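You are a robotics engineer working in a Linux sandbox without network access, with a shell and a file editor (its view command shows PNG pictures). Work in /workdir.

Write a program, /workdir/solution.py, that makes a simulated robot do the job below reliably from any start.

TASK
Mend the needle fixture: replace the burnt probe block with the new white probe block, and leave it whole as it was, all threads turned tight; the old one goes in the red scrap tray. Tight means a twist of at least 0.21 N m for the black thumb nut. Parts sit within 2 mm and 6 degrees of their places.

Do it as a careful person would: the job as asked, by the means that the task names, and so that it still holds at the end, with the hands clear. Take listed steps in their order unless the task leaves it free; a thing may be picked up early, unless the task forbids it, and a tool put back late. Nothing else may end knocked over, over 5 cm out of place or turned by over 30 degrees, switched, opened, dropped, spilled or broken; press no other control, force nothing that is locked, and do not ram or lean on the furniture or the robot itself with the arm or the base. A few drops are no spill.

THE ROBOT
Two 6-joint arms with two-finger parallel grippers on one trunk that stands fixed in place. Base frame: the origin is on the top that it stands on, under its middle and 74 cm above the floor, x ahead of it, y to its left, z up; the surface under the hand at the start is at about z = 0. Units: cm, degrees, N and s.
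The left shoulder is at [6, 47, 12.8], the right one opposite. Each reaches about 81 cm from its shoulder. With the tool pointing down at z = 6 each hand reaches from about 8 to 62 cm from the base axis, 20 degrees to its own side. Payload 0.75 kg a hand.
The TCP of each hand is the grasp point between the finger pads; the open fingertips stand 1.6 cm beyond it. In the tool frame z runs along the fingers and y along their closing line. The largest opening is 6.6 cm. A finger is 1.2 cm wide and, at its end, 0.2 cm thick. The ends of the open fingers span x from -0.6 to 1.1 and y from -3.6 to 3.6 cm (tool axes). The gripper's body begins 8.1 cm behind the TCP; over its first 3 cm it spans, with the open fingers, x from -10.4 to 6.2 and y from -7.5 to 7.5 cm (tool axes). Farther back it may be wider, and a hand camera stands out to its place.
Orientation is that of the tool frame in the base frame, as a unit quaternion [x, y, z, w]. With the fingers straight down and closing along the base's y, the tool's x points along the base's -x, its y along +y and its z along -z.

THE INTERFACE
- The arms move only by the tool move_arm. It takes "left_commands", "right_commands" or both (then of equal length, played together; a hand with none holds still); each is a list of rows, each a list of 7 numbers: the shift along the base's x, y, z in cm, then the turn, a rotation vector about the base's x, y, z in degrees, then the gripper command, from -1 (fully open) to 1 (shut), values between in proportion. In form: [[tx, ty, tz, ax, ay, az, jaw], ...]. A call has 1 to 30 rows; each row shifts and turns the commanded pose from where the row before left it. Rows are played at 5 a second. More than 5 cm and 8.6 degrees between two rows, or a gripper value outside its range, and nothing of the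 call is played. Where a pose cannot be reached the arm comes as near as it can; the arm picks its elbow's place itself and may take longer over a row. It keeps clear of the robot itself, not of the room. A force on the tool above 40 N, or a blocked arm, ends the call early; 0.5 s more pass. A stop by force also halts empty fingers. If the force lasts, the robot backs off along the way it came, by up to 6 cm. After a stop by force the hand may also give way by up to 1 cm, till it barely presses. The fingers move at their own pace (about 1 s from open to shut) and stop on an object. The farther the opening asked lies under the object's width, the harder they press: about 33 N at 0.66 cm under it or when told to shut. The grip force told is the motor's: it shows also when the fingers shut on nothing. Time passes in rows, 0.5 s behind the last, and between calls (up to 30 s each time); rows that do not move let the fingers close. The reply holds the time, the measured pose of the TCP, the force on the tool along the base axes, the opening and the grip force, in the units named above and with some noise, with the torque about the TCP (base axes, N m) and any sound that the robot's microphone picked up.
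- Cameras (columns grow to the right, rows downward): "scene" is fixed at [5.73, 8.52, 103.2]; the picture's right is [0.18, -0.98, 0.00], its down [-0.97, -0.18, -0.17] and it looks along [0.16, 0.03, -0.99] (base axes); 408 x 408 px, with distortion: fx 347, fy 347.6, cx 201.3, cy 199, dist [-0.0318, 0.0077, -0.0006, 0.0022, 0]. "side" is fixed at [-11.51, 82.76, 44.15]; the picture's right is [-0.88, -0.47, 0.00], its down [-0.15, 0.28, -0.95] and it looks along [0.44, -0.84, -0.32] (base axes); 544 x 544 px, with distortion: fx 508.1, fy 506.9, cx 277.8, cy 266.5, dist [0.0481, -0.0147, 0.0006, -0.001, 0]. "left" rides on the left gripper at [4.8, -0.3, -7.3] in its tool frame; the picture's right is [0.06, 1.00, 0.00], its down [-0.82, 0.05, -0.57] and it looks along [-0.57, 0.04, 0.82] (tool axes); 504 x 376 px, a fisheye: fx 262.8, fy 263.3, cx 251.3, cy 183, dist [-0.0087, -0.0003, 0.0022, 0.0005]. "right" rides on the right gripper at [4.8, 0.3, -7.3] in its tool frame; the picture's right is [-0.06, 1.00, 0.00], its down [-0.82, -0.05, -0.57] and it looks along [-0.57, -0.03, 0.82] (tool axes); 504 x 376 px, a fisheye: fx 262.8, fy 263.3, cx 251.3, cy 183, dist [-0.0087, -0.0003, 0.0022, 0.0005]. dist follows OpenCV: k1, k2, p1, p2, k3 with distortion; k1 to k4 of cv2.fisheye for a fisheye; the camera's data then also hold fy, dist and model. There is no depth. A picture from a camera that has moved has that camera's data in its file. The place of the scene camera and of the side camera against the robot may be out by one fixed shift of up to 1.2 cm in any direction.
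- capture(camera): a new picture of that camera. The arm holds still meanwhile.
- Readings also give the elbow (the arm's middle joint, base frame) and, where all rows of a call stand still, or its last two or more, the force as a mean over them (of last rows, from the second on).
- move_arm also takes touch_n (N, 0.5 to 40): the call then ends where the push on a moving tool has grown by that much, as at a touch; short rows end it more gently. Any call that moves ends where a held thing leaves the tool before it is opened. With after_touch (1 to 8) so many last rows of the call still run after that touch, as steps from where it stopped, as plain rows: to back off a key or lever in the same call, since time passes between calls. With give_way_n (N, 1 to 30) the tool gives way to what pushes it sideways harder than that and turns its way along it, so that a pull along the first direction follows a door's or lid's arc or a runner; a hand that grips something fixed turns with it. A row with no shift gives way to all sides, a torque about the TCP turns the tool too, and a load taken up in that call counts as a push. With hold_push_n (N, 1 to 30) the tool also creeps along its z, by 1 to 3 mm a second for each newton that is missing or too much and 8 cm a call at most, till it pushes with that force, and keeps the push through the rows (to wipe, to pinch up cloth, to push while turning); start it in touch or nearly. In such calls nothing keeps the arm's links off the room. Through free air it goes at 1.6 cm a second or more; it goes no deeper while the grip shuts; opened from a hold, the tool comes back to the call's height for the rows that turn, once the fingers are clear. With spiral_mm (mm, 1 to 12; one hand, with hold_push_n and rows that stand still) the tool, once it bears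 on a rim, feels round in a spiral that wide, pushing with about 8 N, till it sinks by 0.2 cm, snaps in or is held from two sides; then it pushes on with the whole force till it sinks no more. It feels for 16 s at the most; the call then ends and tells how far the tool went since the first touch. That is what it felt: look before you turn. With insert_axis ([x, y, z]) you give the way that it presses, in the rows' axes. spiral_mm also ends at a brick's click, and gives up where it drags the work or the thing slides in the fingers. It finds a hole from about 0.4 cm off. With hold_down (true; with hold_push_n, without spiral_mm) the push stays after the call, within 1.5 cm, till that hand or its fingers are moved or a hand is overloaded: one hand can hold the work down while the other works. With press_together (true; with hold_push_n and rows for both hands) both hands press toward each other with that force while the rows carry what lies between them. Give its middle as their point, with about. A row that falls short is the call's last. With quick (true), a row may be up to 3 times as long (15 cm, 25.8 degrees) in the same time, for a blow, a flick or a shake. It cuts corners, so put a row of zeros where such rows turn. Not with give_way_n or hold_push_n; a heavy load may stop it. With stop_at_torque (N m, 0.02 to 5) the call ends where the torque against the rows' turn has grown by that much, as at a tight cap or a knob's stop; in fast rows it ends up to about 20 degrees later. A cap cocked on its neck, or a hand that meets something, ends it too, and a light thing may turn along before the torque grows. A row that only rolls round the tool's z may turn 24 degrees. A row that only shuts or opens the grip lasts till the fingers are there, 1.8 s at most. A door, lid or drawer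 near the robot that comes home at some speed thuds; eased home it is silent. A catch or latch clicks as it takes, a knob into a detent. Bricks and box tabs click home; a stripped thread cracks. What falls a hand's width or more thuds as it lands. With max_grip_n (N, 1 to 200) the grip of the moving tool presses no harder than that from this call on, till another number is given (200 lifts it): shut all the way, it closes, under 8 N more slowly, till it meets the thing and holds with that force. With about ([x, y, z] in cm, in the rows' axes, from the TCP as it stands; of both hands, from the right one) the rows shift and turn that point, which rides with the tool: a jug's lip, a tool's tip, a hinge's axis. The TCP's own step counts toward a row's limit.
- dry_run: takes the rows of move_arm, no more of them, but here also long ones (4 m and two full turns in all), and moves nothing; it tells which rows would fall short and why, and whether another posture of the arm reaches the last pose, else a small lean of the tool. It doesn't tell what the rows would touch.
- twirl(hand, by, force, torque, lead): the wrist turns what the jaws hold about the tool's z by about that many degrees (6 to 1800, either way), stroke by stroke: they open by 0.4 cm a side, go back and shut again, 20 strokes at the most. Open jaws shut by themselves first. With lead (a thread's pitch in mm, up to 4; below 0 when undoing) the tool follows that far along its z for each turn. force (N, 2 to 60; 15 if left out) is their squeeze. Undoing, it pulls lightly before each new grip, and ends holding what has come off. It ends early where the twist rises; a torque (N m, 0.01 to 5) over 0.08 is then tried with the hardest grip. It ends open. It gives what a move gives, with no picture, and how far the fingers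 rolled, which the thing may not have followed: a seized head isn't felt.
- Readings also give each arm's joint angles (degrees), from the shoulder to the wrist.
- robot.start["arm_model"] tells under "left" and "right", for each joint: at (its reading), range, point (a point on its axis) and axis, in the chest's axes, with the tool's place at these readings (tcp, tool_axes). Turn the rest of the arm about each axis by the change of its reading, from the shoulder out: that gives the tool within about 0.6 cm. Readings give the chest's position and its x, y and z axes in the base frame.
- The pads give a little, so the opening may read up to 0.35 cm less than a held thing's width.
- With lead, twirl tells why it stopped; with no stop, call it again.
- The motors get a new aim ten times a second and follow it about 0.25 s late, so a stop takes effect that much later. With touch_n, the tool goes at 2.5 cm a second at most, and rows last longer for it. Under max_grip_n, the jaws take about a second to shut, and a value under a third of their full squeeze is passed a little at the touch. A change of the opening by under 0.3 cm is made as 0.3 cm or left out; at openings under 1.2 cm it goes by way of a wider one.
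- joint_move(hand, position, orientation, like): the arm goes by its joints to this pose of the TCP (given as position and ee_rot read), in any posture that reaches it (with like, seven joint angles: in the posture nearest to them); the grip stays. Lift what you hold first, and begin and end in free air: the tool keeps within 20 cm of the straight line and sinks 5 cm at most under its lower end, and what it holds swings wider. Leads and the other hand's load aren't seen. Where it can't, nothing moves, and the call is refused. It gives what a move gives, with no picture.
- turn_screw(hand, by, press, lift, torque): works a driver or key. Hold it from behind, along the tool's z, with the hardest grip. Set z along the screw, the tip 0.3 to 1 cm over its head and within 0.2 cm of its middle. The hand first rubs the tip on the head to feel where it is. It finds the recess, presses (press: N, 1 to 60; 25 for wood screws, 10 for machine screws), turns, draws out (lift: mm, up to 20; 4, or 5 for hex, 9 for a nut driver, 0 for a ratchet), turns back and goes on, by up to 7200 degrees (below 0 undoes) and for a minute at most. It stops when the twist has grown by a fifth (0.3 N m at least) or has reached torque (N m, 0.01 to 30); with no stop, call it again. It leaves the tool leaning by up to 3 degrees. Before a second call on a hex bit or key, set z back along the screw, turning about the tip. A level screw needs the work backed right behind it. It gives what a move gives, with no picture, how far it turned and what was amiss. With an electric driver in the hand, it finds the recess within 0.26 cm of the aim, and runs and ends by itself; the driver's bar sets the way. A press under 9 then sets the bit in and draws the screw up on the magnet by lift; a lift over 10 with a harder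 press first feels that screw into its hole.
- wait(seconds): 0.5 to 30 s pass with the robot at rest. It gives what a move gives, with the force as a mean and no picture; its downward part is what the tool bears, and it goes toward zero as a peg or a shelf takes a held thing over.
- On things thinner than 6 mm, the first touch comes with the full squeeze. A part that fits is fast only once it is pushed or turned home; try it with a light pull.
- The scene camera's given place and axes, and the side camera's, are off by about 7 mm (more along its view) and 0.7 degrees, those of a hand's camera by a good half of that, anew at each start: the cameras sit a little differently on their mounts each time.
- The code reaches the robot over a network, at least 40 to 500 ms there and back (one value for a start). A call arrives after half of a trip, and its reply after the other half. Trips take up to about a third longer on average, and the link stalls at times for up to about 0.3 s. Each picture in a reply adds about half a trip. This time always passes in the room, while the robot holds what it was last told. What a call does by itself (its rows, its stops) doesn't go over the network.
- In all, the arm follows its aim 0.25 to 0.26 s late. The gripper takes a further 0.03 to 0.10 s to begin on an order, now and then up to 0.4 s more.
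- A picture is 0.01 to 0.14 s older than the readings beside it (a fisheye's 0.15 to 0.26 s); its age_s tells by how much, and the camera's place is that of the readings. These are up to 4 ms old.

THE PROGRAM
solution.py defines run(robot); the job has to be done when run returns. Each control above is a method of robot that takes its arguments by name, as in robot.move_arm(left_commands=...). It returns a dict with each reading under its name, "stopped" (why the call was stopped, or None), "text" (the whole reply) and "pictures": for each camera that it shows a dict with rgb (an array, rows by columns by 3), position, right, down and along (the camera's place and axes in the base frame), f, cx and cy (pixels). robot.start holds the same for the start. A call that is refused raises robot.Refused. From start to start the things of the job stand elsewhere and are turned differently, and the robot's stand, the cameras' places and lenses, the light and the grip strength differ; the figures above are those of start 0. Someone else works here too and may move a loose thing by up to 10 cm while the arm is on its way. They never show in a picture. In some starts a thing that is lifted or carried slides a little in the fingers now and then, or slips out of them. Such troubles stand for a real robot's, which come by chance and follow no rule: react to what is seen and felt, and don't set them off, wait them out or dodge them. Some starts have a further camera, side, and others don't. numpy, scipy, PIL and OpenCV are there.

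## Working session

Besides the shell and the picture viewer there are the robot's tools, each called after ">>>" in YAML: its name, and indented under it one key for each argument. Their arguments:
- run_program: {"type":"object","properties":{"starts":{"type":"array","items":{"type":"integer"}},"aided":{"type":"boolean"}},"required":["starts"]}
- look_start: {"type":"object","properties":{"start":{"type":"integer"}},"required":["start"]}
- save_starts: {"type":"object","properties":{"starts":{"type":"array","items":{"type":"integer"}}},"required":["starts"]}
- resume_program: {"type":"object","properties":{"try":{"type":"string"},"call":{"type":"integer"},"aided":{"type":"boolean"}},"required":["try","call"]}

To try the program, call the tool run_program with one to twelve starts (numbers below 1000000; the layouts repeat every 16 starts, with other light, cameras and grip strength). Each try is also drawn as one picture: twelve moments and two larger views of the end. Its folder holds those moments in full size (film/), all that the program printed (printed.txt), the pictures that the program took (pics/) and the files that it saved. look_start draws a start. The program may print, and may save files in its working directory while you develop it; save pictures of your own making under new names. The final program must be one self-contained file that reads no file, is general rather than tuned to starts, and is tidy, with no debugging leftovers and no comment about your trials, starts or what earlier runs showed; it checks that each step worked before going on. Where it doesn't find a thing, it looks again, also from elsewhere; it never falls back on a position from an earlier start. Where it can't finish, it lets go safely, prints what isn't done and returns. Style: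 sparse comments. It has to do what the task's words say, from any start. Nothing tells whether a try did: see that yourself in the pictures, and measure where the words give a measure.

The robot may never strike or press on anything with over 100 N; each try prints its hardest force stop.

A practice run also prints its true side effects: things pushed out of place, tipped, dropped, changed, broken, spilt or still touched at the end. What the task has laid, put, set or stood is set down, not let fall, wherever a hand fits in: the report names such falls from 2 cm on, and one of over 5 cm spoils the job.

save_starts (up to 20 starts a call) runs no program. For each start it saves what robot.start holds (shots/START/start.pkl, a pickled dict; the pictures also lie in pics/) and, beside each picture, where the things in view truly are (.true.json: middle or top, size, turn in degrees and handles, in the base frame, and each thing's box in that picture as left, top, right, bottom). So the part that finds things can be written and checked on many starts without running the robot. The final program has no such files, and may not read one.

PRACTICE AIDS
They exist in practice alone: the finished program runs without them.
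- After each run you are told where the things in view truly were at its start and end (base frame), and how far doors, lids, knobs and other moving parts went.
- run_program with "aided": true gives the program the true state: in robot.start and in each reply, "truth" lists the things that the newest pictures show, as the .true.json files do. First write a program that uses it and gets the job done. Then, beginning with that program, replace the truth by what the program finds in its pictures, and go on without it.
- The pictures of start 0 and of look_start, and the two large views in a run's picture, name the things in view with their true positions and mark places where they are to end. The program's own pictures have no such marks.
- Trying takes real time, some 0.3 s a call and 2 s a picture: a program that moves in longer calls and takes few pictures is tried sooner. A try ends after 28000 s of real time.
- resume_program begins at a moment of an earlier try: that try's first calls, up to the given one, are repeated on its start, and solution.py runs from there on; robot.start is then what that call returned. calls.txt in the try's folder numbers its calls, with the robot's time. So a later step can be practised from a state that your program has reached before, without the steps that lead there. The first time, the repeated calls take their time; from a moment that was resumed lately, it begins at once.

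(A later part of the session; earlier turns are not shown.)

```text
[397 714] turned False [-1.5 -1.3 -7.2] 0.33 2.81 102.98
[398 715] turned False [-0.7 -2.1 -6.7] 0.51 2.81 107.63
      truth needl[36.5, 2.5, 3.5]-84/0 white[36.1, 2.5, 3.9]-83/0 green[36.1, 2.6, 4.3]-84/0 black[35.2, 11.2, 6.4]97/0 black[37.1, -6.3, 6.4]47/0 burnt[15.6, 0.5, 2.5]-103/0
[402 720] see 155 0.99 [ 0.01  0.05  0.04 -0.27  0.04  0.  ] [ 35.96   2.28   0.   -81.97   0.26] [0.02 0.02 0.03]
[402 720] seated 62 0.91 [-0.   -0.01 -0.06  0.    0.    0.  ]
nut tightened to 0.51 N m as read
MARK 10 call 402
[403 727] ALL DONE

start 8: the program ran to its end; ended at 694 s after 360 calls; force stops 0; side effects: none; picture: runs/021_start8/film.png
truly, at the start (base frame, cm): needle fixture middle [35.8, 15.1, 3.5], turned -102.0 degrees; blue probe block middle [36.5, 20.1, 3.9], turned -102.0 degrees; white probe block middle [20.4, -5.5, 2.1], turned -49.0 degrees; yellow probe block middle [34.3, 10.3, 3.9], turned -102.0 degrees; green guide plate middle [35.4, 15.2, 4.3], turned -102.0 degrees; black thumb nut middle [37.3, 23.8, 6.4], turned -102.0 degrees; black thumb nut middle [33.5, 6.6, 6.4], turned -102.0 degrees; burnt probe block middle [35.4, 15.2, 3.9], turned -102.0 degrees; red scrap tray top [15.8, 8.2, 0.4], turned 94.0 degrees; red scrap tray middle [15.8, 8.2, 1.4], turned 94.0 degrees; fixture leaflet middle [56.9, 6.4, 13.3], turned -85.0 degrees
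truly, at the end (base frame, cm): needle fixture middle [35.7, 15.2, 3.5], turned -103.0 degrees; blue probe block middle [36.5, 20.1, 3.9], turned -103.0 degrees; white probe block middle [35.4, 15.3, 3.9], turned -103.0 degrees; yellow probe block middle [34.2, 10.4, 3.9], turned -103.0 degrees; green guide plate middle [35.4, 15.3, 4.3], turned -103.0 degrees; black thumb nut middle [37.3, 23.8, 6.4], turned 86.0 degrees; black thumb nut middle [33.4, 6.7, 6.4], turned -122.0 degrees; burnt probe block middle [15.7, 8.0, 2.5], turned -86.0 degrees; red scrap tray top [15.8, 8.2, 0.4], turned 94.0 degrees; red scrap tray middle [15.8, 8.2, 1.4], turned 94.0 degrees; needle bin middle [63.5, 57.0, 3.0], turned -90.0 degrees
0.97 [ 0.04 -0.01 -0.02  0.07  0.25 -0.  ] [  35.7    15.24    0.02 -102.75    0.25] [0.01 0.01 0.02]
[327 625] seated 61 0.90 [-0.01  0.06  0.46  0.   -0.01  0.  ]
[329 628] centre [ 0.06  0.07  0.15  0.08 -0.05 -0.29] [0.09 1.06 0.5  0.09 0.34 0.12]
[330 633] turned False [-3.3  3.2 -0.2] 0.03 2.82 -159.17
      truth needl[35.8, 15.1, 3.5]-102/0 white[35.4, 15.2, 3.9]-103/0 green[35.4, 15.3, 4.3]-102/0 black[37.3, 23.8, 6.4]87/0 black[33.5, 6.6, 6.7]72/0 burnt[15.7, 8.0, 2.5]-86/0
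[334 639] see 235 0.97 [ 0.04 -0.01 -0.06  0.03  0.23  0.  ] [  35.71   15.23    0.06 -102.85    0.23] [0.01 0.01 0.02]
[334 639] seated 59 0.87 [ 0.    0.07  0.34  0.   -0.    0.  ]
[336 642] centre [-0.01 -0.01  0.07  0.23 -0.02  0.05] [0.1  1.06 0.5  0.12 0.34 0.11]
[337 646] turned False [-1.7  2.8 -0.3] -0.01 2.91 -158.94
      truth needl[35.8, 15.1, 3.5]-102/0 white[35.4, 15.2, 3.9]-103/0 green[35.4, 15.3, 4.3]-102/0 black[37.3, 23.8, 6.4]87/0 black[33.5, 6.6, 6.6]114/0 burnt[15.7, 8.0, 2.5]-86/0
[341 652] see 237 0.97 [ 0.04 -0.01 -0.02  0.05  0.24  0.  ] [  35.69   15.23    0.02 -102.78    0.24] [0.01 0.01 0.02]
[341 652] seated 54 0.79 [-0.01  0.06  0.24  0.   -0.    0.  ]
[343 655] centre [-0.03 -0.01  0.18 -0.07 -0.22  0.28] [0.13 1.06 0.5  0.16 0.34 0.11]
[344 660] turned False [-2.9  3.8  1.7] 0.04 2.82 -159.04
      truth needl[35.8, 15.1, 3.5]-102/0 white[35.4, 15.2, 3.9]-103/0 green[35.4, 15.3, 4.3]-102/0 black[37.3, 23.8, 6.4]87/0 black[33.5, 6.6, 6.5]158/0 burnt[15.7, 8.0, 2.5]-86/0
[348 666] see 235 0.97 [ 0.04 -0.   -0.02  0.01  0.24  0.  ] [  35.72   15.23    0.02 -102.88    0.24] [0.01 0.01 0.02]
[348 666] seated 52 0.76 [-0.01  0.05  0.09 -0.   -0.    0.  ]
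[350 670] centre [ 0.04 -0.04  0.05  0.04  0.29  0.22] [0.14 1.09 0.5  0.15 0.34 0.15]
[351 678] turned True [ 0.9  0.4 -0.1] -0.12 2.82 -101.36
[352 679] turned False [-0.3 -0.8 -0.2] 0.26 2.82 -104.35
[353 681] turned False [ 0.3 -2.8 -0.7] 0.26 2.82 -109.34
[354 682] turned False [-0.7  0.4 -0.6] 0.36 2.82 -114.11
[355 684] turned False [ 0.   0.6 -0.2] 0.45 2.82 -118.82
      truth needl[35.7, 15.2, 3.5]-103/0 white[35.4, 15.3, 3.9]-103/0 green[35.4, 15.3, 4.3]-103/0 black[37.3, 23.8, 6.4]86/0 black[33.4, 6.7, 6.4]-122/0 burnt[15.7, 8.0, 2.5]-86/0
[359 689] see 238 0.97 [ 0.04 -0.01 -0.04  0.07  0.24 -0.  ] [  35.67   15.24    0.03 -103.37    0.24] [0.01 0.01 0.02]
[359 689] seated 60 0.88 [ 0.01  0.06  0.02 -0.   -0.    0.  ]
nut tightened to 0.45 N m as read
MARK 10 call 359
[360 694] ALL DONE

start 9: the program ran to its end; ended at 725 s after 430 calls; force stops 0; side effects: none; picture: runs/021_start9/film.png
truly, at the start (base frame, cm): needle fixture middle [27.1, 15.4, 3.5], turned -56.0 degrees; blue probe block middle [24.0, 19.4, 3.9], turned -56.0 degrees; white probe block middle [27.7, -7.4, 2.1], turned -104.0 degrees; yellow probe block middle [29.6, 11.1, 3.9], turned -56.0 degrees; green guide plate middle [26.8, 15.2, 4.3], turned -56.0 degrees; black thumb nut middle [21.9, 22.5, 6.4], turned -56.0 degrees; black thumb nut middle [31.8, 7.9, 6.4], turned -56.0 degrees; burnt probe block middle [26.8, 15.2, 3.9], turned -56.0 degrees; red scrap tray top [15.5, -12.6, 0.4], turned -141.0 degrees; fixture leaflet middle [51.7, 8.4, 13.3], turned -94.0 degrees; red scrap tray middle [15.5, -12.6, 1.4], turned -141.0 degrees; needle bin middle [58.5, 57.0, 3.0], turned -90.0 degrees
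truly, at the end (base frame, cm): needle fixture middle [27.1, 15.4, 3.5], turned -56.0 degrees; blue probe block middle [24.0, 19.3, 3.9], turned -56.0 degrees; white probe block middle [26.8, 15.2, 3.9], turned -56.0 degrees; yellow probe block middle [29.6, 11.1, 3.9], turned -56.0 degrees; green guide plate middle [26.9, 15.2, 4.3], turned -56.0 degrees; black thumb nut middle [21.9, 22.5, 6.4], turned 167.0 degrees; black thumb nut middle [31.8, 7.9, 6.4], turned 38.0 degrees; burnt probe block middle [15.5, -12.7, 2.5], turned -51.0 degrees; red scrap tray top [15.5, -12.6, 0.4], turned -141.0 degrees; red scrap tray middle [15.5, -12.6, 1.4], turned -141.0 degrees; needle bin middle [58.5, 57.0, 3.0], turned -90.0 degrees; fixture leaflet middle [51.7, 8.4, 13.3], turned -94.0 degrees
.02  0.  ] [ 26.42  14.89   0.01 -54.72   0.14] [0.01 0.01 0.03]
[395 659] seated 57 0.84 [-0.01  0.01  0.44 -0.   -0.    0.  ]
[398 663] centre [ 0.17 -0.09  0.05 -0.07 -0.04 -0.22] [0.12 1.09 0.41 0.13 0.34 0.2 ]
[399 668] turned False [-1.6  2.6  0.5] 0.02 2.86 -159.10
      truth needl[27.1, 15.4, 3.5]-56/0 white[26.8, 15.2, 3.9]-56/0 green[26.9, 15.2, 4.3]-56/0 black[21.9, 22.5, 6.4]167/0 black[31.8, 7.9, 6.7]-132/0 burnt[15.5, -12.7, 2.5]-51/0
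[403 673] see 211 0.97 [-0.    0.02  0.05 -0.12 -0.02  0.  ] [ 26.38  14.85  -0.03 -54.57   0.12] [0.01 0.01 0.03]
[403 673] seated 60 0.88 [-0.    0.02  0.35 -0.   -0.    0.  ]
[406 677] centre [-0.08 -0.08 -0.13 -0.07  0.11 -0.3 ] [0.12 1.1  0.38 0.13 0.29 0.2 ]
[407 681] turned False [-6.5 10.8  0.6] 0.05 2.82 -158.58
      truth needl[27.1, 15.4, 3.5]-56/0 white[26.8, 15.2, 3.9]-56/0 green[26.9, 15.2, 4.3]-56/0 black[21.9, 22.5, 6.4]167/0 black[31.8, 7.9, 6.6]-82/0 burnt[15.5, -12.7, 2.5]-51/0
[411 686] see 210 0.98 [-0.    0.02  0.01 -0.11 -0.01  0.  ] [ 26.41  14.89   0.   -54.69   0.1 ] [0.01 0.01 0.03]
[411 686] seated 54 0.79 [-0.01  0.02  0.21 -0.   -0.   -0.  ]
[413 689] centre [ 0.    0.01 -0.18  0.15  0.22  0.  ] [0.13 1.07 0.5  0.13 0.34 0.2 ]
[414 694] turned False [ 2.4 -5.8 -4.4] 0.00 2.89 -158.70
      truth needl[27.1, 15.4, 3.5]-56/0 white[26.8, 15.2, 3.9]-56/0 green[26.9, 15.2, 4.3]-56/0 black[21.9, 22.5, 6.4]167/0 black[31.8, 7.9, 6.5]-41/0 burnt[15.5, -12.7, 2.5]-51/0
[418 700] see 209 0.98 [-0.    0.02 -0.01 -0.14 -0.02  0.  ] [ 26.46  14.92   0.02 -55.28   0.14] [0.01 0.01 0.03]
[418 700] seated 54 0.79 [-0.    0.02  0.14 -0.   -0.    0.  ]
[419 701] centre [-0.06  0.08  0.13 -0.01  0.2   0.24] [0.13 1.07 0.5  0.13 0.34 0.2 ]
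[420 709] turned True [ 0.4 -0.4  2.7] -0.15 2.86 -107.21
[421 710] turned False [ 0.8 -1.3  0.4] 0.24 2.86 -110.31
[422 712] turned False [-2.   1.  -0.1] 0.27 2.86 -115.05
[423 713] turned False [-1.7  1.3 -2. ] 0.26 2.81 -120.09
[424 714] turned False [-0.5 -1.   1.6] 0.33 2.81 -125.04
[425 715] turned False [ 0.5 -0.9  2.1] 0.41 2.81 -130.06
      truth needl[27.1, 15.4, 3.5]-56/0 white[26.8, 15.2, 3.9]-56/0 green[26.9, 15.2, 4.3]-56/0 black[21.9, 22.5, 6.4]167/0 black[31.8, 7.9, 6.4]38/0 burnt[15.5, -12.7, 2.5]-51/0
[429 721] see 207 0.97 [-0.    0.02  0.03 -0.11 -0.03  0.  ] [ 26.49  14.95  -0.01 -55.61   0.11] [0.01 0.02 0.03]
[429 721] seated 62 0.91 [-0.01  0.02  0.01  0.    0.   -0.  ]
nut tightened to 0.41 N m as read
MARK 10 call 429
[430 725] ALL DONE

start 10: the program ran to its end; ended at 674 s after 404 calls; force stops 0; side effects: none; picture: runs/021_start10/film.png
truly, at the start (base frame, cm): needle fixture middle [35.7, 10.3, 3.5], turned -92.0 degrees; blue probe block middle [35.6, 15.3, 3.9], turned -92.0 degrees; white probe block middle [11.8, -27.7, 2.1], turned -170.0 degrees; yellow probe block middle [35.2, 5.3, 3.9], turned -92.0 degrees; green guide plate middle [35.4, 10.3, 4.3], turned -92.0 degrees; black thumb nut middle [35.8, 19.1, 6.4], turned -92.0 degrees; black thumb nut middle [35.0, 1.5, 6.4], turned -92.0 degrees; burnt probe block middle [35.4, 10.3, 3.9], turned -92.0 degrees; red scrap tray top [26.7, -16.2, 0.4], turned -9.0 degrees; fixture leaflet middle [55.0, 4.6, 13.3], turned -85.0 degrees; red scrap tray middle [26.7, -16.2, 1.4], turned -9.0 degrees
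truly, at the end (base frame, cm): needle fixture middle [35.3, 10.4, 3.5], turned -94.0 degrees; blue probe block middle [35.3, 15.4, 3.9], turned -94.0 degrees; white probe block middle [34.9, 10.4, 3.9], turned 86.0 degrees; yellow probe block middle [34.6, 5.4, 3.9], turned -94.0 degrees; green guide plate middle [34.9, 10.3, 4.3], turned -94.0 degrees; black thumb nut middle [35.6, 19.2, 6.4], turned 96.0 degrees; black thumb nut middle [34.4, 1.6, 6.4], turned -99.0 degrees; burnt probe block middle [26.4, -16.4, 2.5], turned -99.0 degrees; red scrap tray top [26.7, -16.2, 0.4], turned -9.0 degrees; red scrap tray middle [26.7, -16.2, 1.4], turned -9.0 degrees; needle bin middle [63.5, 47.0, 3.0], turned -90.0 degrees
16.4, 2.5]-99/0
[372 610] see 268 0.94 [ 0.01  0.01  0.1  -0.05  0.04  0.  ] [ 35.04  10.4   -0.09 -89.77   0.06] [0.01 0.01 0.03]
[372 610] seated 59 0.87 [-0.03  0.03  0.36 -0.   -0.    0.  ]
[373 612] centre [-0.06  0.02  0.07  0.38  0.24 -0.09] [0.11 1.12 0.5  0.21 0.34 0.12]
[374 616] turned False [-4.1  5.4  1.1] 0.02 2.87 -159.06
      truth needl[35.5, 10.3, 3.5]-93/0 white[35.1, 10.4, 3.9]87/0 green[35.1, 10.3, 4.3]-93/0 black[35.6, 19.1, 6.4]98/0 black[34.8, 1.5, 6.7]88/0 burnt[26.4, -16.4, 2.5]-99/0
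[378 622] see 219 0.93 [-0.   -0.01  0.01  0.03 -0.02  0.  ] [ 34.96  10.38  -0.01 -88.92   0.04] [0.01 0.01 0.02]
[378 622] seated 52 0.76 [-0.01  0.01  0.32  0.   -0.    0.  ]
[381 625] centre [-0.1  -0.06  0.18 -0.02  0.12 -0.16] [0.11 1.15 0.5  0.17 0.34 0.1 ]
[382 629] turned False [-3.3  3.4 -5.7] 0.03 2.82 -159.17
      truth needl[35.4, 10.3, 3.5]-93/0 white[35.0, 10.4, 3.9]87/0 green[35.0, 10.3, 4.3]-94/0 black[35.6, 19.1, 6.4]97/0 black[34.5, 1.6, 6.6]129/0 burnt[26.4, -16.4, 2.5]-99/0
[386 635] see 205 0.92 [-0.01 -0.   -0.01  0.03 -0.04  0.  ] [ 35.37  10.44   0.   -93.37   0.05] [0.01 0.01 0.03]
[386 635] seated 52 0.76 [ 0.    0.03  0.19 -0.   -0.    0.  ]
[387 636] centre [-0.02  0.05  0.02  0.22  0.23  0.25] [0.11 1.22 0.5  0.15 0.34 0.11]
[389 645] turned False [ -3.9   5.2 -14.5] 0.02 2.87 -159.00
      truth needl[35.3, 10.4, 3.6]-94/0 white[34.9, 10.5, 3.9]86/0 green[34.9, 10.4, 4.4]-94/0 black[35.6, 19.2, 6.4]96/0 black[34.4, 1.6, 6.6]169/0 burnt[26.4, -16.4, 2.5]-99/0
[393 650] see 259 0.92 [-0.01 -0.01  0.06  0.04 -0.05  0.  ] [ 34.71  10.45  -0.06 -90.57   0.06] [0.01 0.01 0.03]
[393 650] seated 52 0.76 [-0.02  0.05  0.07 -0.   -0.    0.  ]
[394 652] centre [ 0.02 -0.11 -0.05  0.52  0.42  0.23] [0.11 1.14 0.5  0.14 0.34 0.1 ]
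[395 659] turned True [-1.1  1.7 -2.8] -0.11 2.81 -96.81
[396 660] turned False [-2.4  3.4 -6.8] 0.22 2.81 -99.72
[397 662] turned False [-1.1  2.1 -4.4] 0.29 2.81 -104.54
[398 663] turned False [-0.9  0.1 -2.5] 0.35 2.81 -109.35
[399 664] turned False [ 1.4 -3.4  0.2] 0.42 2.81 -114.12
      truth needl[35.3, 10.4, 3.5]-94/0 white[34.9, 10.4, 3.9]86/0 green[34.9, 10.3, 4.3]-94/0 black[35.6, 19.2, 6.4]96/0 black[34.4, 1.6, 6.4]-99/0 burnt[26.4, -16.4, 2.5]-99/0
[403 669] see 206 0.91 [-0.01 -0.    0.1   0.02 -0.07  0.  ] [ 34.87  10.46  -0.1  -91.1    0.07] [0.01 0.01 0.02]
[403 669] seated 52 0.76 [-0.01  0.02 -0.02  0.   -0.   -0.  ]
nut tightened to 0.42 N m as read
MARK 10 call 403
[404 674] ALL DONE

start 11: the program ran to its end; ended at 770 s after 388 calls; force stops 0; side effects: none; picture: runs/021_start11/film.png
truly, at the start (base frame, cm): needle fixture middle [33.7, 22.3, 3.5], turned -120.0 degrees; blue probe block middle [35.9, 26.8, 3.9], turned -120.0 degrees; white probe block middle [23.5, -8.8, 2.1], turned -4.0 degrees; yellow probe block middle [30.9, 18.2, 3.9], turned -120.0 degrees; green guide plate middle [33.4, 22.5, 4.3], turned -120.0 degrees; black thumb nut middle [37.9, 30.1, 6.4], turned -120.0 degrees; black thumb nut middle [29.0, 14.9, 6.4], turned -120.0 degrees; burnt probe block middle [33.4, 22.5, 3.9], turned -120.0 degrees; red scrap tray top [31.3, 1.0, 0.4], turned -10.0 degrees; red scrap tray middle [31.3, 1.0, 1.4], turned -10.0 degrees; fixture leaflet middle [59.5, 3.6, 13.3], turned -84.0 degrees
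truly, at the end (base frame, cm): needle fixture middle [33.7, 22.3, 3.5], turned -121.0 degrees; blue probe block middle [35.9, 26.8, 3.9], turned -121.0 degrees; white probe block middle [33.4, 22.5, 3.9], turned 59.0 degrees; yellow probe block middle [30.8, 18.2, 3.9], turned -121.0 degrees; green guide plate middle [33.4, 22.5, 4.3], turned -121.0 degrees; black thumb nut middle [37.9, 30.1, 6.4], turned -165.0 degrees; black thumb nut middle [28.9, 15.0, 6.4], turned -75.0 degrees; burnt probe block middle [31.4, 1.1, 2.5], turned -100.0 degrees; red scrap tray top [31.3, 1.0, 0.4], turned -10.0 degrees; needle bin middle [63.5, 57.0, 3.0], turned -90.0 degrees
 14.9, 6.8]64/0 burnt[31.4, 1.1, 2.5]-100/0
[356 694] see 164 0.96 [ 0.01 -0.02 -0.01  0.1   0.08 -0.  ] [  32.85   22.63    0.01 -119.72    0.13] [0.02 0.02 0.03]
[356 694] seated 64 0.94 [-0.04  0.01  0.39  0.   -0.    0.  ]
[359 699] centre [-0.01  0.02 -0.03  0.1   0.16 -0.01] [0.09 0.87 0.44 0.1  0.34 0.15]
[360 704] turned False [ 0.  -2.6 -3.9] 0.03 2.89 -159.80
      truth needl[33.7, 22.3, 3.5]-121/0 white[33.4, 22.5, 3.9]59/0 green[33.4, 22.5, 4.3]-121/0 black[37.9, 30.1, 6.4]-165/0 black[28.9, 15.0, 6.7]105/0 burnt[31.4, 1.1, 2.5]-100/0
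[364 710] see 160 0.95 [ 0.02 -0.02 -0.    0.1   0.09 -0.  ] [  32.86   22.68   -0.01 -119.98    0.13] [0.02 0.02 0.03]
[364 710] seated 56 0.82 [-0.02  0.02  0.28  0.   -0.    0.  ]
[366 714] centre [ 0.08 -0.03  0.08 -0.04 -0.03 -0.1 ] [0.12 0.88 0.48 0.14 0.34 0.14]
[367 719] turned False [0.2 0.3 0.1] 0.00 2.86 -159.36
      truth needl[33.7, 22.3, 3.5]-121/0 white[33.4, 22.5, 3.9]59/0 green[33.4, 22.5, 4.3]-121/0 black[37.9, 30.1, 6.4]-165/0 black[28.9, 15.0, 6.6]149/0 burnt[31.4, 1.1, 2.5]-100/0
[371 726] see 161 0.97 [ 0.01 -0.02 -0.03  0.1   0.07 -0.  ] [  32.86   22.67    0.02 -120.05    0.12] [0.02 0.02 0.03]
[371 726] seated 56 0.82 [-0.02  0.04  0.18 -0.   -0.    0.  ]
[372 728] centre [0.02 0.08 0.07 0.27 0.18 0.22] [0.12 0.89 0.49 0.14 0.34 0.15]
[374 738] turned False [-0.2  2.7  3.1] 0.03 2.81 -159.72
      truth needl[33.7, 22.3, 3.5]-121/0 white[33.4, 22.5, 3.9]59/0 green[33.4, 22.5, 4.3]-121/0 black[37.9, 30.1, 6.4]-165/0 black[28.9, 15.0, 6.5]-173/0 burnt[31.4, 1.1, 2.5]-100/0
[378 744] see 159 0.94 [ 0.02 -0.01  0.02  0.08  0.09 -0.  ] [  32.88   22.68   -0.03 -120.05    0.12] [0.02 0.02 0.03]
[378 744] seated 57 0.84 [-0.02  0.03  0.07  0.   -0.    0.  ]
[379 746] centre [-0.01 -0.07 -0.04  0.36  0.11  0.22] [0.14 0.86 0.5  0.14 0.34 0.15]
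[380 754] turned True [-1.8  1.5  5.8] -0.18 2.89 -90.43
[381 756] turned False [ 0.7 -1.6  3.3] 0.22 2.89 -93.60
[382 757] turned False [-0.6  0.8 -1.2] 0.27 2.89 -98.18
[383 759] turned False [ 1.5 -3.2  1.1] 0.42 2.89 -102.99
      truth needl[33.7, 22.3, 3.5]-121/0 white[33.4, 22.5, 3.9]59/0 green[33.4, 22.5, 4.3]-121/0 black[37.9, 30.1, 6.4]-165/0 black[28.9, 15.0, 6.4]-75/0 burnt[31.4, 1.1, 2.5]-100/0
[387 764] see 161 0.96 [ 0.01 -0.01  0.    0.08  0.08 -0.  ] [  32.85   22.66   -0.01 -120.01    0.12] [0.02 0.02 0.03]
[387 764] seated 61 0.90 [-0.01  0.02  0.01 -0.   -0.   -0.  ]
nut tightened to 0.42 N m as read
MARK 10 call 387
[388 769] ALL DONE

start 12: the program ran to its end; ended at 662 s after 354 calls; force stops 0; side effects: none; picture: runs/021_start12/film.png
truly, at the start (base frame, cm): needle fixture middle [38.0, 10.9, 3.5], turned -80.0 degrees; blue probe block middle [36.8, 15.7, 3.9], turned -80.0 degrees; white probe block middle [25.2, -6.4, 2.1], turned 119.0 degrees; yellow probe block middle [38.5, 5.9, 3.9], turned -80.0 degrees; green guide plate middle [37.7, 10.8, 4.3], turned -80.0 degrees; black thumb nut middle [36.2, 19.5, 6.4], turned -80.0 degrees; black thumb nut middle [39.2, 2.1, 6.4], turned -80.0 degrees; burnt probe block middle [37.7, 10.8, 3.9], turned -80.0 degrees; red scrap tray top [19.5, 12.5, 0.4], turned 60.0 degrees; red scrap tray middle [19.5, 12.5, 1.4], turned 60.0 degrees; fixture leaflet middle [60.1, -2.7, 13.3], turned -85.0 degrees
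truly, at the end (base frame, cm): needle fixture middle [37.3, 10.9, 3.5], turned -84.0 degrees; blue probe block middle [36.4, 15.8, 3.9], turned -84.0 degrees; white probe block middle [36.9, 10.9, 3.9], turned 96.0 degrees; yellow probe block middle [37.5, 5.9, 3.9], turned -84.0 degrees; green guide plate middle [36.9, 10.9, 4.3], turned -84.0 degrees; black thumb nut middle [36.0, 19.6, 6.4], turned 76.0 degrees; black thumb nut middle [37.9, 2.1, 6.4], turned -110.0 degrees; burnt probe block middle [19.4, 12.6, 2.5], turned -120.0 degrees; red scrap tray top [19.5, 12.4, 0.4], turned 60.0 degrees; red scrap tray middle [19.5, 12.4, 1.4], turned 60.0 degrees; needle bin middle [63.5, 57.0, 3.0], turned -90.0 degrees
5]-120/0
[325 600] see 235 0.94 [-0.01 -0.03 -0.    0.17 -0.05  0.  ] [ 37.44  10.77  -0.02 -82.1    0.17] [0.01 0.01 0.02]
[325 600] seated 58 0.85 [-0.02  0.02  0.44  0.   -0.01  0.  ]
[326 602] centre [-0.01 -0.04  0.08  0.25  0.22  0.06] [0.13 1.22 0.5  0.14 0.34 0.11]
[327 607] turned False [ -4.3   3.5 -14.3] 0.04 2.84 -158.63
      truth needl[37.5, 10.9, 3.6]-82/0 white[37.2, 10.9, 3.9]98/0 green[37.2, 10.9, 4.4]-83/0 black[36.1, 19.6, 6.4]78/0 black[38.3, 2.2, 6.8]79/0 burnt[19.4, 12.6, 2.5]-120/0
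[331 613] see 224 0.94 [-0.01 -0.04  0.01  0.23 -0.07  0.  ] [ 37.32  10.81  -0.04 -82.62   0.23] [0.01 0.01 0.02]
[331 613] seated 54 0.79 [-0.01  0.01  0.35  0.   -0.    0.  ]
[332 615] centre [ 0.03 -0.05  0.06  0.02  0.1   0.13] [0.13 1.28 0.5  0.14 0.34 0.11]
[333 619] turned False [ -3.7   4.3 -12.5] 0.05 2.90 -158.53
      truth needl[37.4, 10.9, 3.6]-83/1 white[37.0, 10.9, 4.0]97/1 green[37.1, 10.9, 4.4]-83/1 black[36.0, 19.7, 6.4]77/1 black[38.1, 2.2, 6.8]120/1 burnt[19.4, 12.6, 2.5]-120/0
[337 625] see 213 0.91 [-0.01 -0.04  0.03  0.24 -0.09  0.  ] [ 37.18  10.8   -0.06 -83.25   0.25] [0.01 0.01 0.02]
[337 625] seated 51 0.75 [ 0.02  0.03  0.27  0.   -0.    0.  ]
[338 627] centre [-0.07 -0.    0.17  0.33  0.3   0.04] [0.13 1.34 0.5  0.08 0.34 0.11]
[339 631] turned False [ -4.3   5.7 -12.9] 0.03 2.81 -158.65
      truth needl[37.4, 10.9, 3.6]-84/1 white[37.0, 10.9, 4.0]96/1 green[37.0, 10.9, 4.4]-84/1 black[36.0, 19.7, 6.4]77/1 black[38.0, 2.2, 6.7]162/1 burnt[19.4, 12.6, 2.5]-120/0
[343 637] see 206 0.92 [-0.02 -0.03  0.01  0.2  -0.15  0.  ] [ 37.15  10.83  -0.04 -83.94   0.24] [0.01 0.01 0.02]
[343 637] seated 52 0.76 [ 0.    0.02  0.12 -0.   -0.    0.  ]
[344 639] centre [ 0.03 -0.02  0.22  0.4   0.39 -0.03] [0.13 1.4  0.5  0.08 0.34 0.11]
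[345 646] turned True [ 1.4 -0.6  0.8] -0.15 2.87 -93.52
[346 647] turned False [-2.5  2.4  0.3] 0.22 2.87 -96.76
[347 648] turned False [-2.5  3.2  1. ] 0.29 2.87 -101.18
[348 650] turned False [ 0.7 -3.5  2.1] 0.36 2.87 -105.97
[349 651] turned False [ 1.6 -4.  -0.4] 0.48 2.87 -110.90
      truth needl[37.3, 10.9, 3.5]-84/0 white[36.9, 10.9, 3.9]96/0 green[36.9, 10.9, 4.3]-84/0 black[36.0, 19.6, 6.4]76/0 black[37.9, 2.1, 6.4]-110/0 burnt[19.4, 12.6, 2.5]-120/0
[353 656] see 210 0.93 [-0.03 -0.03 -0.03  0.18 -0.17  0.  ] [ 37.05  10.84   0.   -84.13   0.24] [0.01 0.01 0.02]
[353 656] seated 53 0.78 [ 0.01  0.01  0.03 -0.   -0.    0.  ]
nut tightened to 0.48 N m as read
MARK 10 call 353
[354 662] ALL DONE

start 13: the program ran to its end; ended at 820 s after 428 calls; force stops 0; side effects: none; picture: runs/021_start13/film.png
truly, at the start (base frame, cm): needle fixture middle [28.4, 8.3, 3.5], turned -135.0 degrees; blue probe block middle [31.7, 12.1, 3.9], turned -135.0 degrees; white probe block middle [17.3, -24.1, 2.1], turned -89.0 degrees; yellow probe block middle [24.5, 5.1, 3.9], turned -135.0 degrees; green guide plate middle [28.1, 8.6, 4.3], turned -135.0 degrees; black thumb nut middle [34.4, 14.8, 6.4], turned -135.0 degrees; black thumb nut middle [21.8, 2.4, 6.4], turned -135.0 degrees; burnt probe block middle [28.1, 8.6, 3.9], turned -135.0 degrees; red scrap tray top [34.5, -15.7, 0.4], turned 95.0 degrees; red scrap tray middle [34.5, -15.7, 1.4], turned 95.0 degrees; fixture leaflet middle [53.7, -0.3, 13.3], turned -93.0 degrees
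truly, at the end (base frame, cm): needle fixture middle [28.2, 8.5, 3.5], turned -137.0 degrees; blue probe block middle [31.6, 12.2, 3.9], turned -137.0 degrees; white probe block middle [28.0, 8.8, 3.9], turned -138.0 degrees; yellow probe block middle [24.3, 5.4, 3.9], turned -137.0 degrees; green guide plate middle [27.9, 8.8, 4.3], turned -137.0 degrees; black thumb nut middle [34.4, 14.8, 6.4], turned 88.0 degrees; black thumb nut middle [21.5, 2.8, 6.4], turned -163.0 degrees; burnt probe block middle [34.4, -15.1, 2.5], turned 95.0 degrees; red scrap tray top [34.5, -15.7, 0.4], turned 95.0 degrees; red scrap tray middle [34.5, -15.7, 1.4], turned 95.0 degrees; needle bin middle [58.5, 47.0, 3.0], turned -90.0 degrees
] see 145 0.99 [-0.02 -0.04 -0.05  0.26 -0.14 -0.  ] [  27.37    8.29    0.01 -137.16    0.29] [0.02 0.02 0.03]
[396 750] seated 65 0.96 [-0.08  0.01  0.39  0.   -0.01  0.  ]
[399 755] centre [ 0.03 -0.06  0.22 -0.24  0.11  0.09] [0.11 1.06 0.5  0.1  0.34 0.09]
[400 760] turned False [ 0.   0.3 -5. ] 0.03 2.85 -159.11
      truth needl[28.2, 8.5, 3.5]-137/0 white[28.0, 8.8, 3.9]-138/0 green[27.9, 8.8, 4.3]-137/0 black[34.4, 14.8, 6.4]88/0 black[21.5, 2.8, 6.7]35/0 burnt[34.4, -15.1, 2.5]95/0
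[404 766] see 146 1.00 [-0.03 -0.04 -0.09  0.27 -0.16 -0.  ] [  27.28    8.37    0.04 -138.19    0.3 ] [0.02 0.01 0.03]
[404 766] seated 60 0.88 [-0.06  0.01  0.3   0.   -0.    0.  ]
[405 768] centre [-0.05  0.03  0.13  0.15 -0.31 -0.09] [0.12 1.08 0.5  0.1  0.34 0.09]
[406 772] turned False [-0.6  1.3  1.5] 0.01 2.90 -159.02
      truth needl[28.2, 8.5, 3.5]-137/0 white[28.0, 8.8, 3.9]-138/0 green[27.9, 8.8, 4.3]-137/0 black[34.4, 14.8, 6.4]88/0 black[21.5, 2.8, 6.6]78/0 burnt[34.4, -15.1, 2.5]95/0
[410 778] see 151 1.00 [-0.03 -0.05 -0.09  0.27 -0.16 -0.  ] [  27.29    8.38    0.04 -138.16    0.31] [0.02 0.01 0.03]
[410 778] seated 59 0.87 [-0.04  0.    0.14  0.   -0.   -0.  ]
[411 780] centre [-0.03 -0.04  0.15  0.25  0.09 -0.12] [0.12 1.03 0.5  0.1  0.34 0.09]
[413 788] turned False [-1.3  1.8  1.5] 0.03 2.81 -159.43
      truth needl[28.2, 8.5, 3.5]-137/0 white[28.0, 8.8, 3.9]-138/0 green[27.9, 8.8, 4.3]-137/0 black[34.4, 14.8, 6.4]88/0 black[21.5, 2.8, 6.5]120/0 burnt[34.4, -15.1, 2.5]95/0
[417 795] see 141 0.99 [-0.02 -0.04 -0.03  0.27 -0.12 -0.  ] [  27.25    8.39   -0.01 -137.85    0.29] [0.02 0.02 0.03]
[417 795] seated 57 0.84 [-0.06  0.02  0.08  0.   -0.   -0.  ]
[418 796] centre [-0.    0.02  0.1   0.26  0.26  0.1 ] [0.12 1.01 0.5  0.1  0.34 0.09]
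[419 804] turned True [-0.1 -0.2 -0.5] -0.14 2.88 -104.30
[420 805] turned False [ 0.2 -2.4  3.3] 0.22 2.88 -107.11
[421 806] turned False [-0.3  0.8 -4.1] 0.29 2.88 -112.39
[422 808] turned False [-0.8 -0.6 -0.2] 0.36 2.88 -116.96
[423 809] turned False [-0.2  0.1 -1.4] 0.49 2.88 -121.70
      truth needl[28.2, 8.5, 3.5]-137/0 white[28.0, 8.8, 3.9]-138/0 green[27.9, 8.8, 4.3]-137/0 black[34.4, 14.8, 6.4]88/0 black[21.5, 2.8, 6.4]-163/0 burnt[34.4, -15.1, 2.5]95/0
[427 815] see 148 1.00 [-0.03 -0.04 -0.11  0.26 -0.16 -0.  ] [  27.26    8.44    0.06 -138.01    0.3 ] [0.02 0.01 0.03]
[427 815] seated 59 0.87 [-0.05  0.02 -0.08 -0.   -0.   -0.  ]
nut tightened to 0.49 N m as read
MARK 10 call 427
[428 820] ALL DONE

start 14: the program ran to its end; ended at 678 s after 408 calls; force stops 0; side effects: none; picture: runs/021_start14/film.png
truly, at the start (base frame, cm): needle fixture middle [28.9, 15.3, 3.5], turned -131.0 degrees; blue probe block middle [31.9, 19.3, 3.9], turned -131.0 degrees; white probe block middle [26.5, -18.7, 2.1], turned -132.0 degrees; yellow probe block middle [25.4, 11.7, 3.9], turned -131.0 degrees; green guide plate middle [28.7, 15.5, 4.3], turned -131.0 degrees; black thumb nut middle [34.4, 22.2, 6.4], turned -131.0 degrees; black thumb nut middle [22.9, 8.8, 6.4], turned -131.0 degrees; burnt probe block middle [28.7, 15.5, 3.9], turned -131.0 degrees; red scrap tray top [10.3, -16.3, 0.4], turned 69.0 degrees; fixture leaflet middle [53.6, 4.3, 13.3], turned -84.0 degrees; red scrap tray middle [10.3, -16.3, 1.4], turned 69.0 degrees; needle bin middle [58.5, 57.0, 3.0], turned -90.0 degrees
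truly, at the end (base frame, cm): needle fixture middle [28.9, 15.3, 3.5], turned -131.0 degrees; blue probe block middle [31.9, 19.3, 3.9], turned -131.0 degrees; white probe block middle [28.6, 15.5, 3.9], turned -131.0 degrees; yellow probe block middle [25.3, 11.8, 3.9], turned -131.0 degrees; green guide plate middle [28.5, 15.6, 4.3], turned -131.0 degrees; black thumb nut middle [34.4, 22.2, 6.4], turned 168.0 degrees; black thumb nut middle [22.8, 8.9, 6.4], turned -176.0 degrees; burnt probe block middle [10.0, -16.6, 2.5], turned 158.0 degrees; red scrap tray top [10.3, -16.3, 0.4], turned 69.0 degrees; red scrap tray middle [10.3, -16.3, 1.4], turned 69.0 degrees
  -0.06 -129.36    0.26] [0.02 0.02 0.03]
[375 612] seated 63 0.93 [-0.02  0.03  0.4   0.   -0.    0.  ]
[376 613] centre [-0.01  0.03 -0.03  0.13  0.18  0.26] [0.14 1.05 0.47 0.15 0.34 0.17]
[377 618] turned False [-0.1  0.9  0.2] 0.02 2.88 -159.17
      truth needl[28.9, 15.3, 3.5]-131/0 white[28.7, 15.4, 3.9]-131/0 green[28.6, 15.5, 4.3]-131/0 black[34.4, 22.2, 6.4]168/0 black[22.9, 8.8, 6.7]9/0 burnt[10.0, -16.6, 2.5]158/0
[381 623] see 152 0.92 [ 0.01 -0.05  0.1   0.3   0.06 -0.  ] [  28.15   15.55   -0.13 -128.75    0.3 ] [0.02 0.02 0.03]
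[381 623] seated 61 0.90 [-0.04  0.01  0.28  0.   -0.    0.  ]
[382 625] centre [0.04 0.08 0.01 0.16 0.02 0.23] [0.13 1.04 0.48 0.15 0.34 0.17]
[383 630] turned False [ 0.3  1.3 -0.3] 0.03 2.83 -159.28
      truth needl[28.9, 15.3, 3.5]-131/0 white[28.7, 15.4, 3.9]-131/0 green[28.6, 15.5, 4.3]-131/0 black[34.4, 22.2, 6.4]168/0 black[22.9, 8.8, 6.6]53/0 burnt[10.0, -16.6, 2.5]158/0
[387 635] see 179 0.90 [ 0.01 -0.05  0.11  0.31  0.06 -0.  ] [  28.12   15.64   -0.14 -128.67    0.31] [0.02 0.02 0.03]
[387 635] seated 53 0.78 [-0.01  0.03  0.19 -0.   -0.    0.  ]
[390 639] centre [-0.12  0.02 -0.13  0.23  0.26 -0.17] [0.13 1.05 0.49 0.14 0.34 0.17]
[392 648] turned False [ 0.8 -1.3 -6.3] -0.01 2.83 -159.31
      truth needl[28.9, 15.3, 3.5]-131/0 white[28.6, 15.5, 3.9]-131/0 green[28.5, 15.6, 4.3]-131/0 black[34.4, 22.2, 6.4]168/0 black[22.8, 8.9, 6.5]93/0 burnt[10.0, -16.6, 2.5]158/0
[396 654] see 150 0.93 [ 0.01 -0.06  0.1   0.33  0.04 -0.  ] [  28.26   15.56   -0.13 -130.55    0.32] [0.02 0.02 0.03]
[396 654] seated 57 0.84 [-0.03  0.03  0.08  0.    0.   -0.  ]
[397 655] centre [-0.08 -0.06  0.12  0.1  -0.08 -0.17] [0.1  1.03 0.5  0.14 0.34 0.17]
[398 663] turned True [ 0.9 -1.2 -1.7] -0.16 2.88 -98.34
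[399 664] turned False [-0.3  0.5 -0.6] 0.22 2.88 -101.49
[400 666] turned False [-0.3  0.3 -2.9] 0.33 2.88 -106.10
[401 667] turned False [ 1.5 -1.4 -4.4] 0.22 2.83 -111.69
[402 668] turned False [ 0.7 -1.  -0.8] 0.32 2.81 -116.16
[403 669] turned False [-0.2  0.4 -0.4] 0.38 2.81 -120.95
      truth needl[28.9, 15.3, 3.5]-131/0 white[28.6, 15.5, 3.9]-131/0 green[28.5, 15.6, 4.3]-131/0 black[34.4, 22.2, 6.4]168/0 black[22.8, 8.9, 6.4]-176/0 burnt[10.0, -16.6, 2.5]158/0
[407 674] see 149 0.91 [ 0.   -0.06  0.08  0.34  0.02 -0.  ] [  28.24   15.58   -0.12 -130.37    0.34] [0.02 0.02 0.03]
[407 674] seated 59 0.87 [-0.03  0.02 -0.01  0.   -0.    0.  ]
nut tightened to 0.38 N m as read
MARK 10 call 407
[408 678] ALL DONE

start 15: the program ran to its end; ended at 642 s after 384 calls; force stops 0; side effects: none; picture: runs/021_start15/film.png
truly, at the start (base frame, cm): needle fixture middle [34.4, -3.1, 3.5], turned -94.0 degrees; blue probe block middle [34.3, 2.0, 3.9], turned -94.0 degrees; white probe block middle [4.7, -11.4, 2.1], turned -160.0 degrees; yellow probe block middle [33.7, -8.0, 3.9], turned -94.0 degrees; green guide plate middle [34.0, -3.0, 4.3], turned -94.0 degrees; black thumb nut middle [34.6, 5.8, 6.4], turned -94.0 degrees; black thumb nut middle [33.5, -11.8, 6.4], turned -94.0 degrees; burnt probe block middle [34.0, -3.0, 3.9], turned -94.0 degrees; red scrap tray top [17.8, -6.1, 0.4], turned -121.0 degrees; red scrap tray middle [17.8, -6.1, 1.4], turned -121.0 degrees; fixture leaflet middle [60.7, -2.9, 13.3], turned -89.0 degrees
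truly, at the end (base frame, cm): needle fixture middle [34.1, -2.9, 3.5], turned -92.0 degrees; blue probe block middle [34.0, 2.1, 3.9], turned -92.0 degrees; white probe block middle [33.8, -2.9, 3.9], turned -92.0 degrees; yellow probe block middle [33.6, -7.9, 3.9], turned -92.0 degrees; green guide plate middle [33.7, -2.9, 4.3], turned -92.0 degrees; black thumb nut middle [34.1, 5.9, 6.4], turned 41.0 degrees; black thumb nut middle [33.5, -11.7, 6.4], turned 50.0 degrees; burnt probe block middle [17.9, -6.1, 2.5], turned -122.0 degrees; red scrap tray top [17.9, -6.1, 0.4], turned -121.0 degrees; needle bin middle [63.5, 42.0, 3.0], turned -90.0 degrees; red scrap tray middle [17.9, -6.1, 1.4], turned -121.0 degrees
[34.1, 5.9, 6.4]41/0 black[33.5, -11.7, 6.8]-166/0 burnt[17.9, -6.1, 2.5]-122/0
[355 584] see 131 1.00 [ 0.03  0.01 -0.02 -0.07  0.15  0.  ] [ 33.03  -2.74   0.03 -87.99   0.17] [0.02 0.02 0.03]
[355 584] seated 62 0.91 [ 0.   -0.01  0.42  0.    0.    0.  ]
[356 586] centre [ 0.05  0.04 -0.25 -0.06  0.12  0.11] [0.15 1.06 0.36 0.1  0.17 0.13]
[357 590] turned False [ 4.1  4.9 -3.4] 0.04 2.81 158.57
      truth needl[34.1, -2.9, 3.5]-92/0 white[33.8, -2.9, 3.9]-92/0 green[33.7, -2.9, 4.3]-92/0 black[34.1, 5.9, 6.4]41/0 black[33.5, -11.7, 6.7]-124/0 burnt[17.9, -6.1, 2.5]-122/0
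[361 596] see 127 1.00 [ 0.03  0.01 -0.02 -0.07  0.17  0.  ] [ 33.12  -2.79   0.03 -88.54   0.18] [0.02 0.02 0.03]
[361 596] seated 64 0.94 [0.   0.   0.31 0.   0.   0.  ]
[363 598] centre [-0.02  0.09 -0.01  0.08  0.04 -0.04] [0.15 1.06 0.36 0.1  0.16 0.14]
[364 603] turned False [ 3.8  4.  -0.6] 0.07 2.88 158.71
      truth needl[34.1, -2.9, 3.5]-92/0 white[33.8, -2.9, 3.9]-92/0 green[33.7, -2.9, 4.3]-92/0 black[34.1, 5.9, 6.4]41/0 black[33.5, -11.7, 6.6]-83/0 burnt[17.9, -6.1, 2.5]-122/0
[368 608] see 129 1.00 [ 0.03  0.02 -0.   -0.1   0.19  0.  ] [ 33.08  -2.77   0.02 -88.4    0.21] [0.02 0.02 0.03]
[368 608] seated 56 0.82 [-0.01  0.01  0.22  0.   -0.    0.  ]
[369 609] centre [-0.01  0.01 -0.07 -0.03  0.02  0.14] [0.15 1.06 0.38 0.1  0.17 0.14]
[370 613] turned False [-0.2  1.5  0.8] 0.04 2.84 158.87
      truth needl[34.1, -2.9, 3.5]-92/0 white[33.8, -2.9, 3.9]-92/0 green[33.7, -2.9, 4.3]-92/0 black[34.1, 5.9, 6.4]41/0 black[33.5, -11.7, 6.5]-39/0 burnt[17.9, -6.1, 2.5]-122/0
[374 618] see 127 1.00 [ 0.03  0.01 -0.07 -0.03  0.18  0.  ] [ 33.07  -2.8    0.07 -88.51   0.18] [0.02 0.02 0.03]
[374 618] seated 60 0.88 [-0.    0.01  0.11  0.   -0.    0.  ]
[375 620] centre [-0.01 -0.04 -0.09  0.16  0.2   0.21] [0.17 1.06 0.33 0.1  0.11 0.14]
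[376 626] turned True [-0.1  1.8  2.3] -0.15 2.84 97.41
[377 628] turned False [-0.5 -1.1  2.1] 0.22 2.84 100.33
[378 629] turned False [ 1.  -0.1  1.9] 0.31 2.84 104.99
[379 630] turned False [ 1.1 -0.3  2.1] 0.39 2.84 109.69
      truth needl[34.1, -2.9, 3.5]-92/0 white[33.8, -2.9, 3.9]-92/0 green[33.7, -2.9, 4.3]-92/0 black[34.1, 5.9, 6.4]41/0 black[33.5, -11.7, 6.4]50/0 burnt[17.9, -6.1, 2.5]-122/0
[383 635] see 138 1.00 [ 0.04  0.02  0.06 -0.08  0.23  0.  ] [ 33.12  -2.78  -0.04 -88.13   0.24] [0.02 0.02 0.03]
[383 635] seated 63 0.93 [-0.01  0.01  0.02 -0.   -0.   -0.  ]
nut tightened to 0.39 N m as read
MARK 10 call 383
[384 642] ALL DONE
```

```bash
cd /workdir; grep -n -A1 "SNAG" runs/021_start*/printed.txt | cut -c1-250; grep -c "tipped" runs/021_start*/printed.txt | tr '\n' ' '; grep -h "held" runs/021_start*/printed.txt | sed 's/[][]/ /g' | awk '$3=="held" && ($6^2+$7^2+$8^2>0.12 || $10^2>4 || $5<0.72)' | head -40
```

```text
runs/021_start10/printed.txt:1 runs/021_start11/printed.txt:1 runs/021_start12/printed.txt:0 runs/021_start13/printed.txt:1 runs/021_start14/printed.txt:2 runs/021_start15/printed.txt:3 runs/021_start2/printed.txt:0 runs/021_start5/printed.txt:3 runs/021_start7/printed.txt:2 runs/021_start8/printed.txt:2 runs/021_start9/printed.txt:4  255 424  held 203 0.95  -0.25  0.   -0.31 -0.    0.55  0.11 
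 257 426  held 196 0.92  -0.24  0.   -0.32 -0.    0.61  0.1  
 260 430  held 194 0.91  -0.25 -0.   -0.31 -0.    0.58  0.15 
 209 429  held 59 0.84   0.09 -0.01 -0.39  0.    0.    0.01 
 211 434  held 67 0.85   0.19 -0.02 -0.31  0.02  1.74 -0.44 
 213 436  held 64 0.81   0.16 -0.01 -0.37  0.02  1.74 -0.46 
 216 440  held 67 0.86   0.16 -0.01 -0.4   0.02  1.74 -0.5  
 212 429  held 76 0.93  -0.19  0.03  0.34 -0.   -0.   -0.03 
 361 689  held 55 0.98   0.06  0.2   0.3  -0.    0.    0.   
 363 692  held 56 1.00   0.06  0.22  0.33 -0.    0.   -0.   
 367 697  held 53 0.95   0.06  0.22  0.33 -0.    0.   -0.   
 371 702  held 54 0.96   0.06  0.22  0.33 -0.    0.   -0.   
 375 707  held 54 0.96   0.07  0.22  0.33 -0.    0.   -0.   
 284 457  held 50 0.96  -0.07  0.03 -0.1  -0.44 -2.86  0.   
 287 466  held 52 1.00  -0.06  0.03 -0.14 -0.44 -2.86  0.   
 291 470  held 52 1.00  -0.06  0.02 -0.14 -0.44 -2.86  0.   
 293 471  held 52 1.00  -0.06  0.02 -0.14 -0.45 -2.86  0.   
 199 346  held 56 0.68  -0.15  0.03  0.17 -0.   -0.    0.07 
 217 401  held 78 0.97  -0.15 -0.    0.57  0.03 -4.62  0.   
 220 404  held 76 0.93  -0.16 -0.    0.58  0.03 -4.62  0.01 
 224 409  held 75 0.92  -0.17 -0.    0.61  0.03 -4.62 -0.01 
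 243 435  held 205 0.95   0.03  0.    0.47  0.   -1.12  0.33 
 245 438  held 196 0.91   0.02  0.    0.48  0.01 -1.15  0.36 
 248 442  held 195 0.90   0.02  0.    0.49  0.01 -1.08  0.35 
 115 268  held 48 0.87  -0.01 -0.02 -0.13 -0.38  2.59 -0.   
 117 273  held 55 1.00  -0.   -0.01 -0.13 -0.38  2.59 -0.   
 148 287  held 49 0.89   0.23 -0.05  0.18  0.34  2.99  0.   
 151 298  held 49 0.89   0.43 -0.09  0.32  0.81 11.6  -0.01 
 240 422  held 79 0.96   0.06 -0.01  0.54  0.    0.   -0.01 
 242 426  held 73 0.89   0.11  0.02  0.72  0.    0.   -0.04 
 245 428  held 73 0.88   0.11  0.02  0.72  0.    0.01 -0.05 
 248 431  held 76 0.89   0.11  0.01  0.69  0.01  0.01 -0.02 
```

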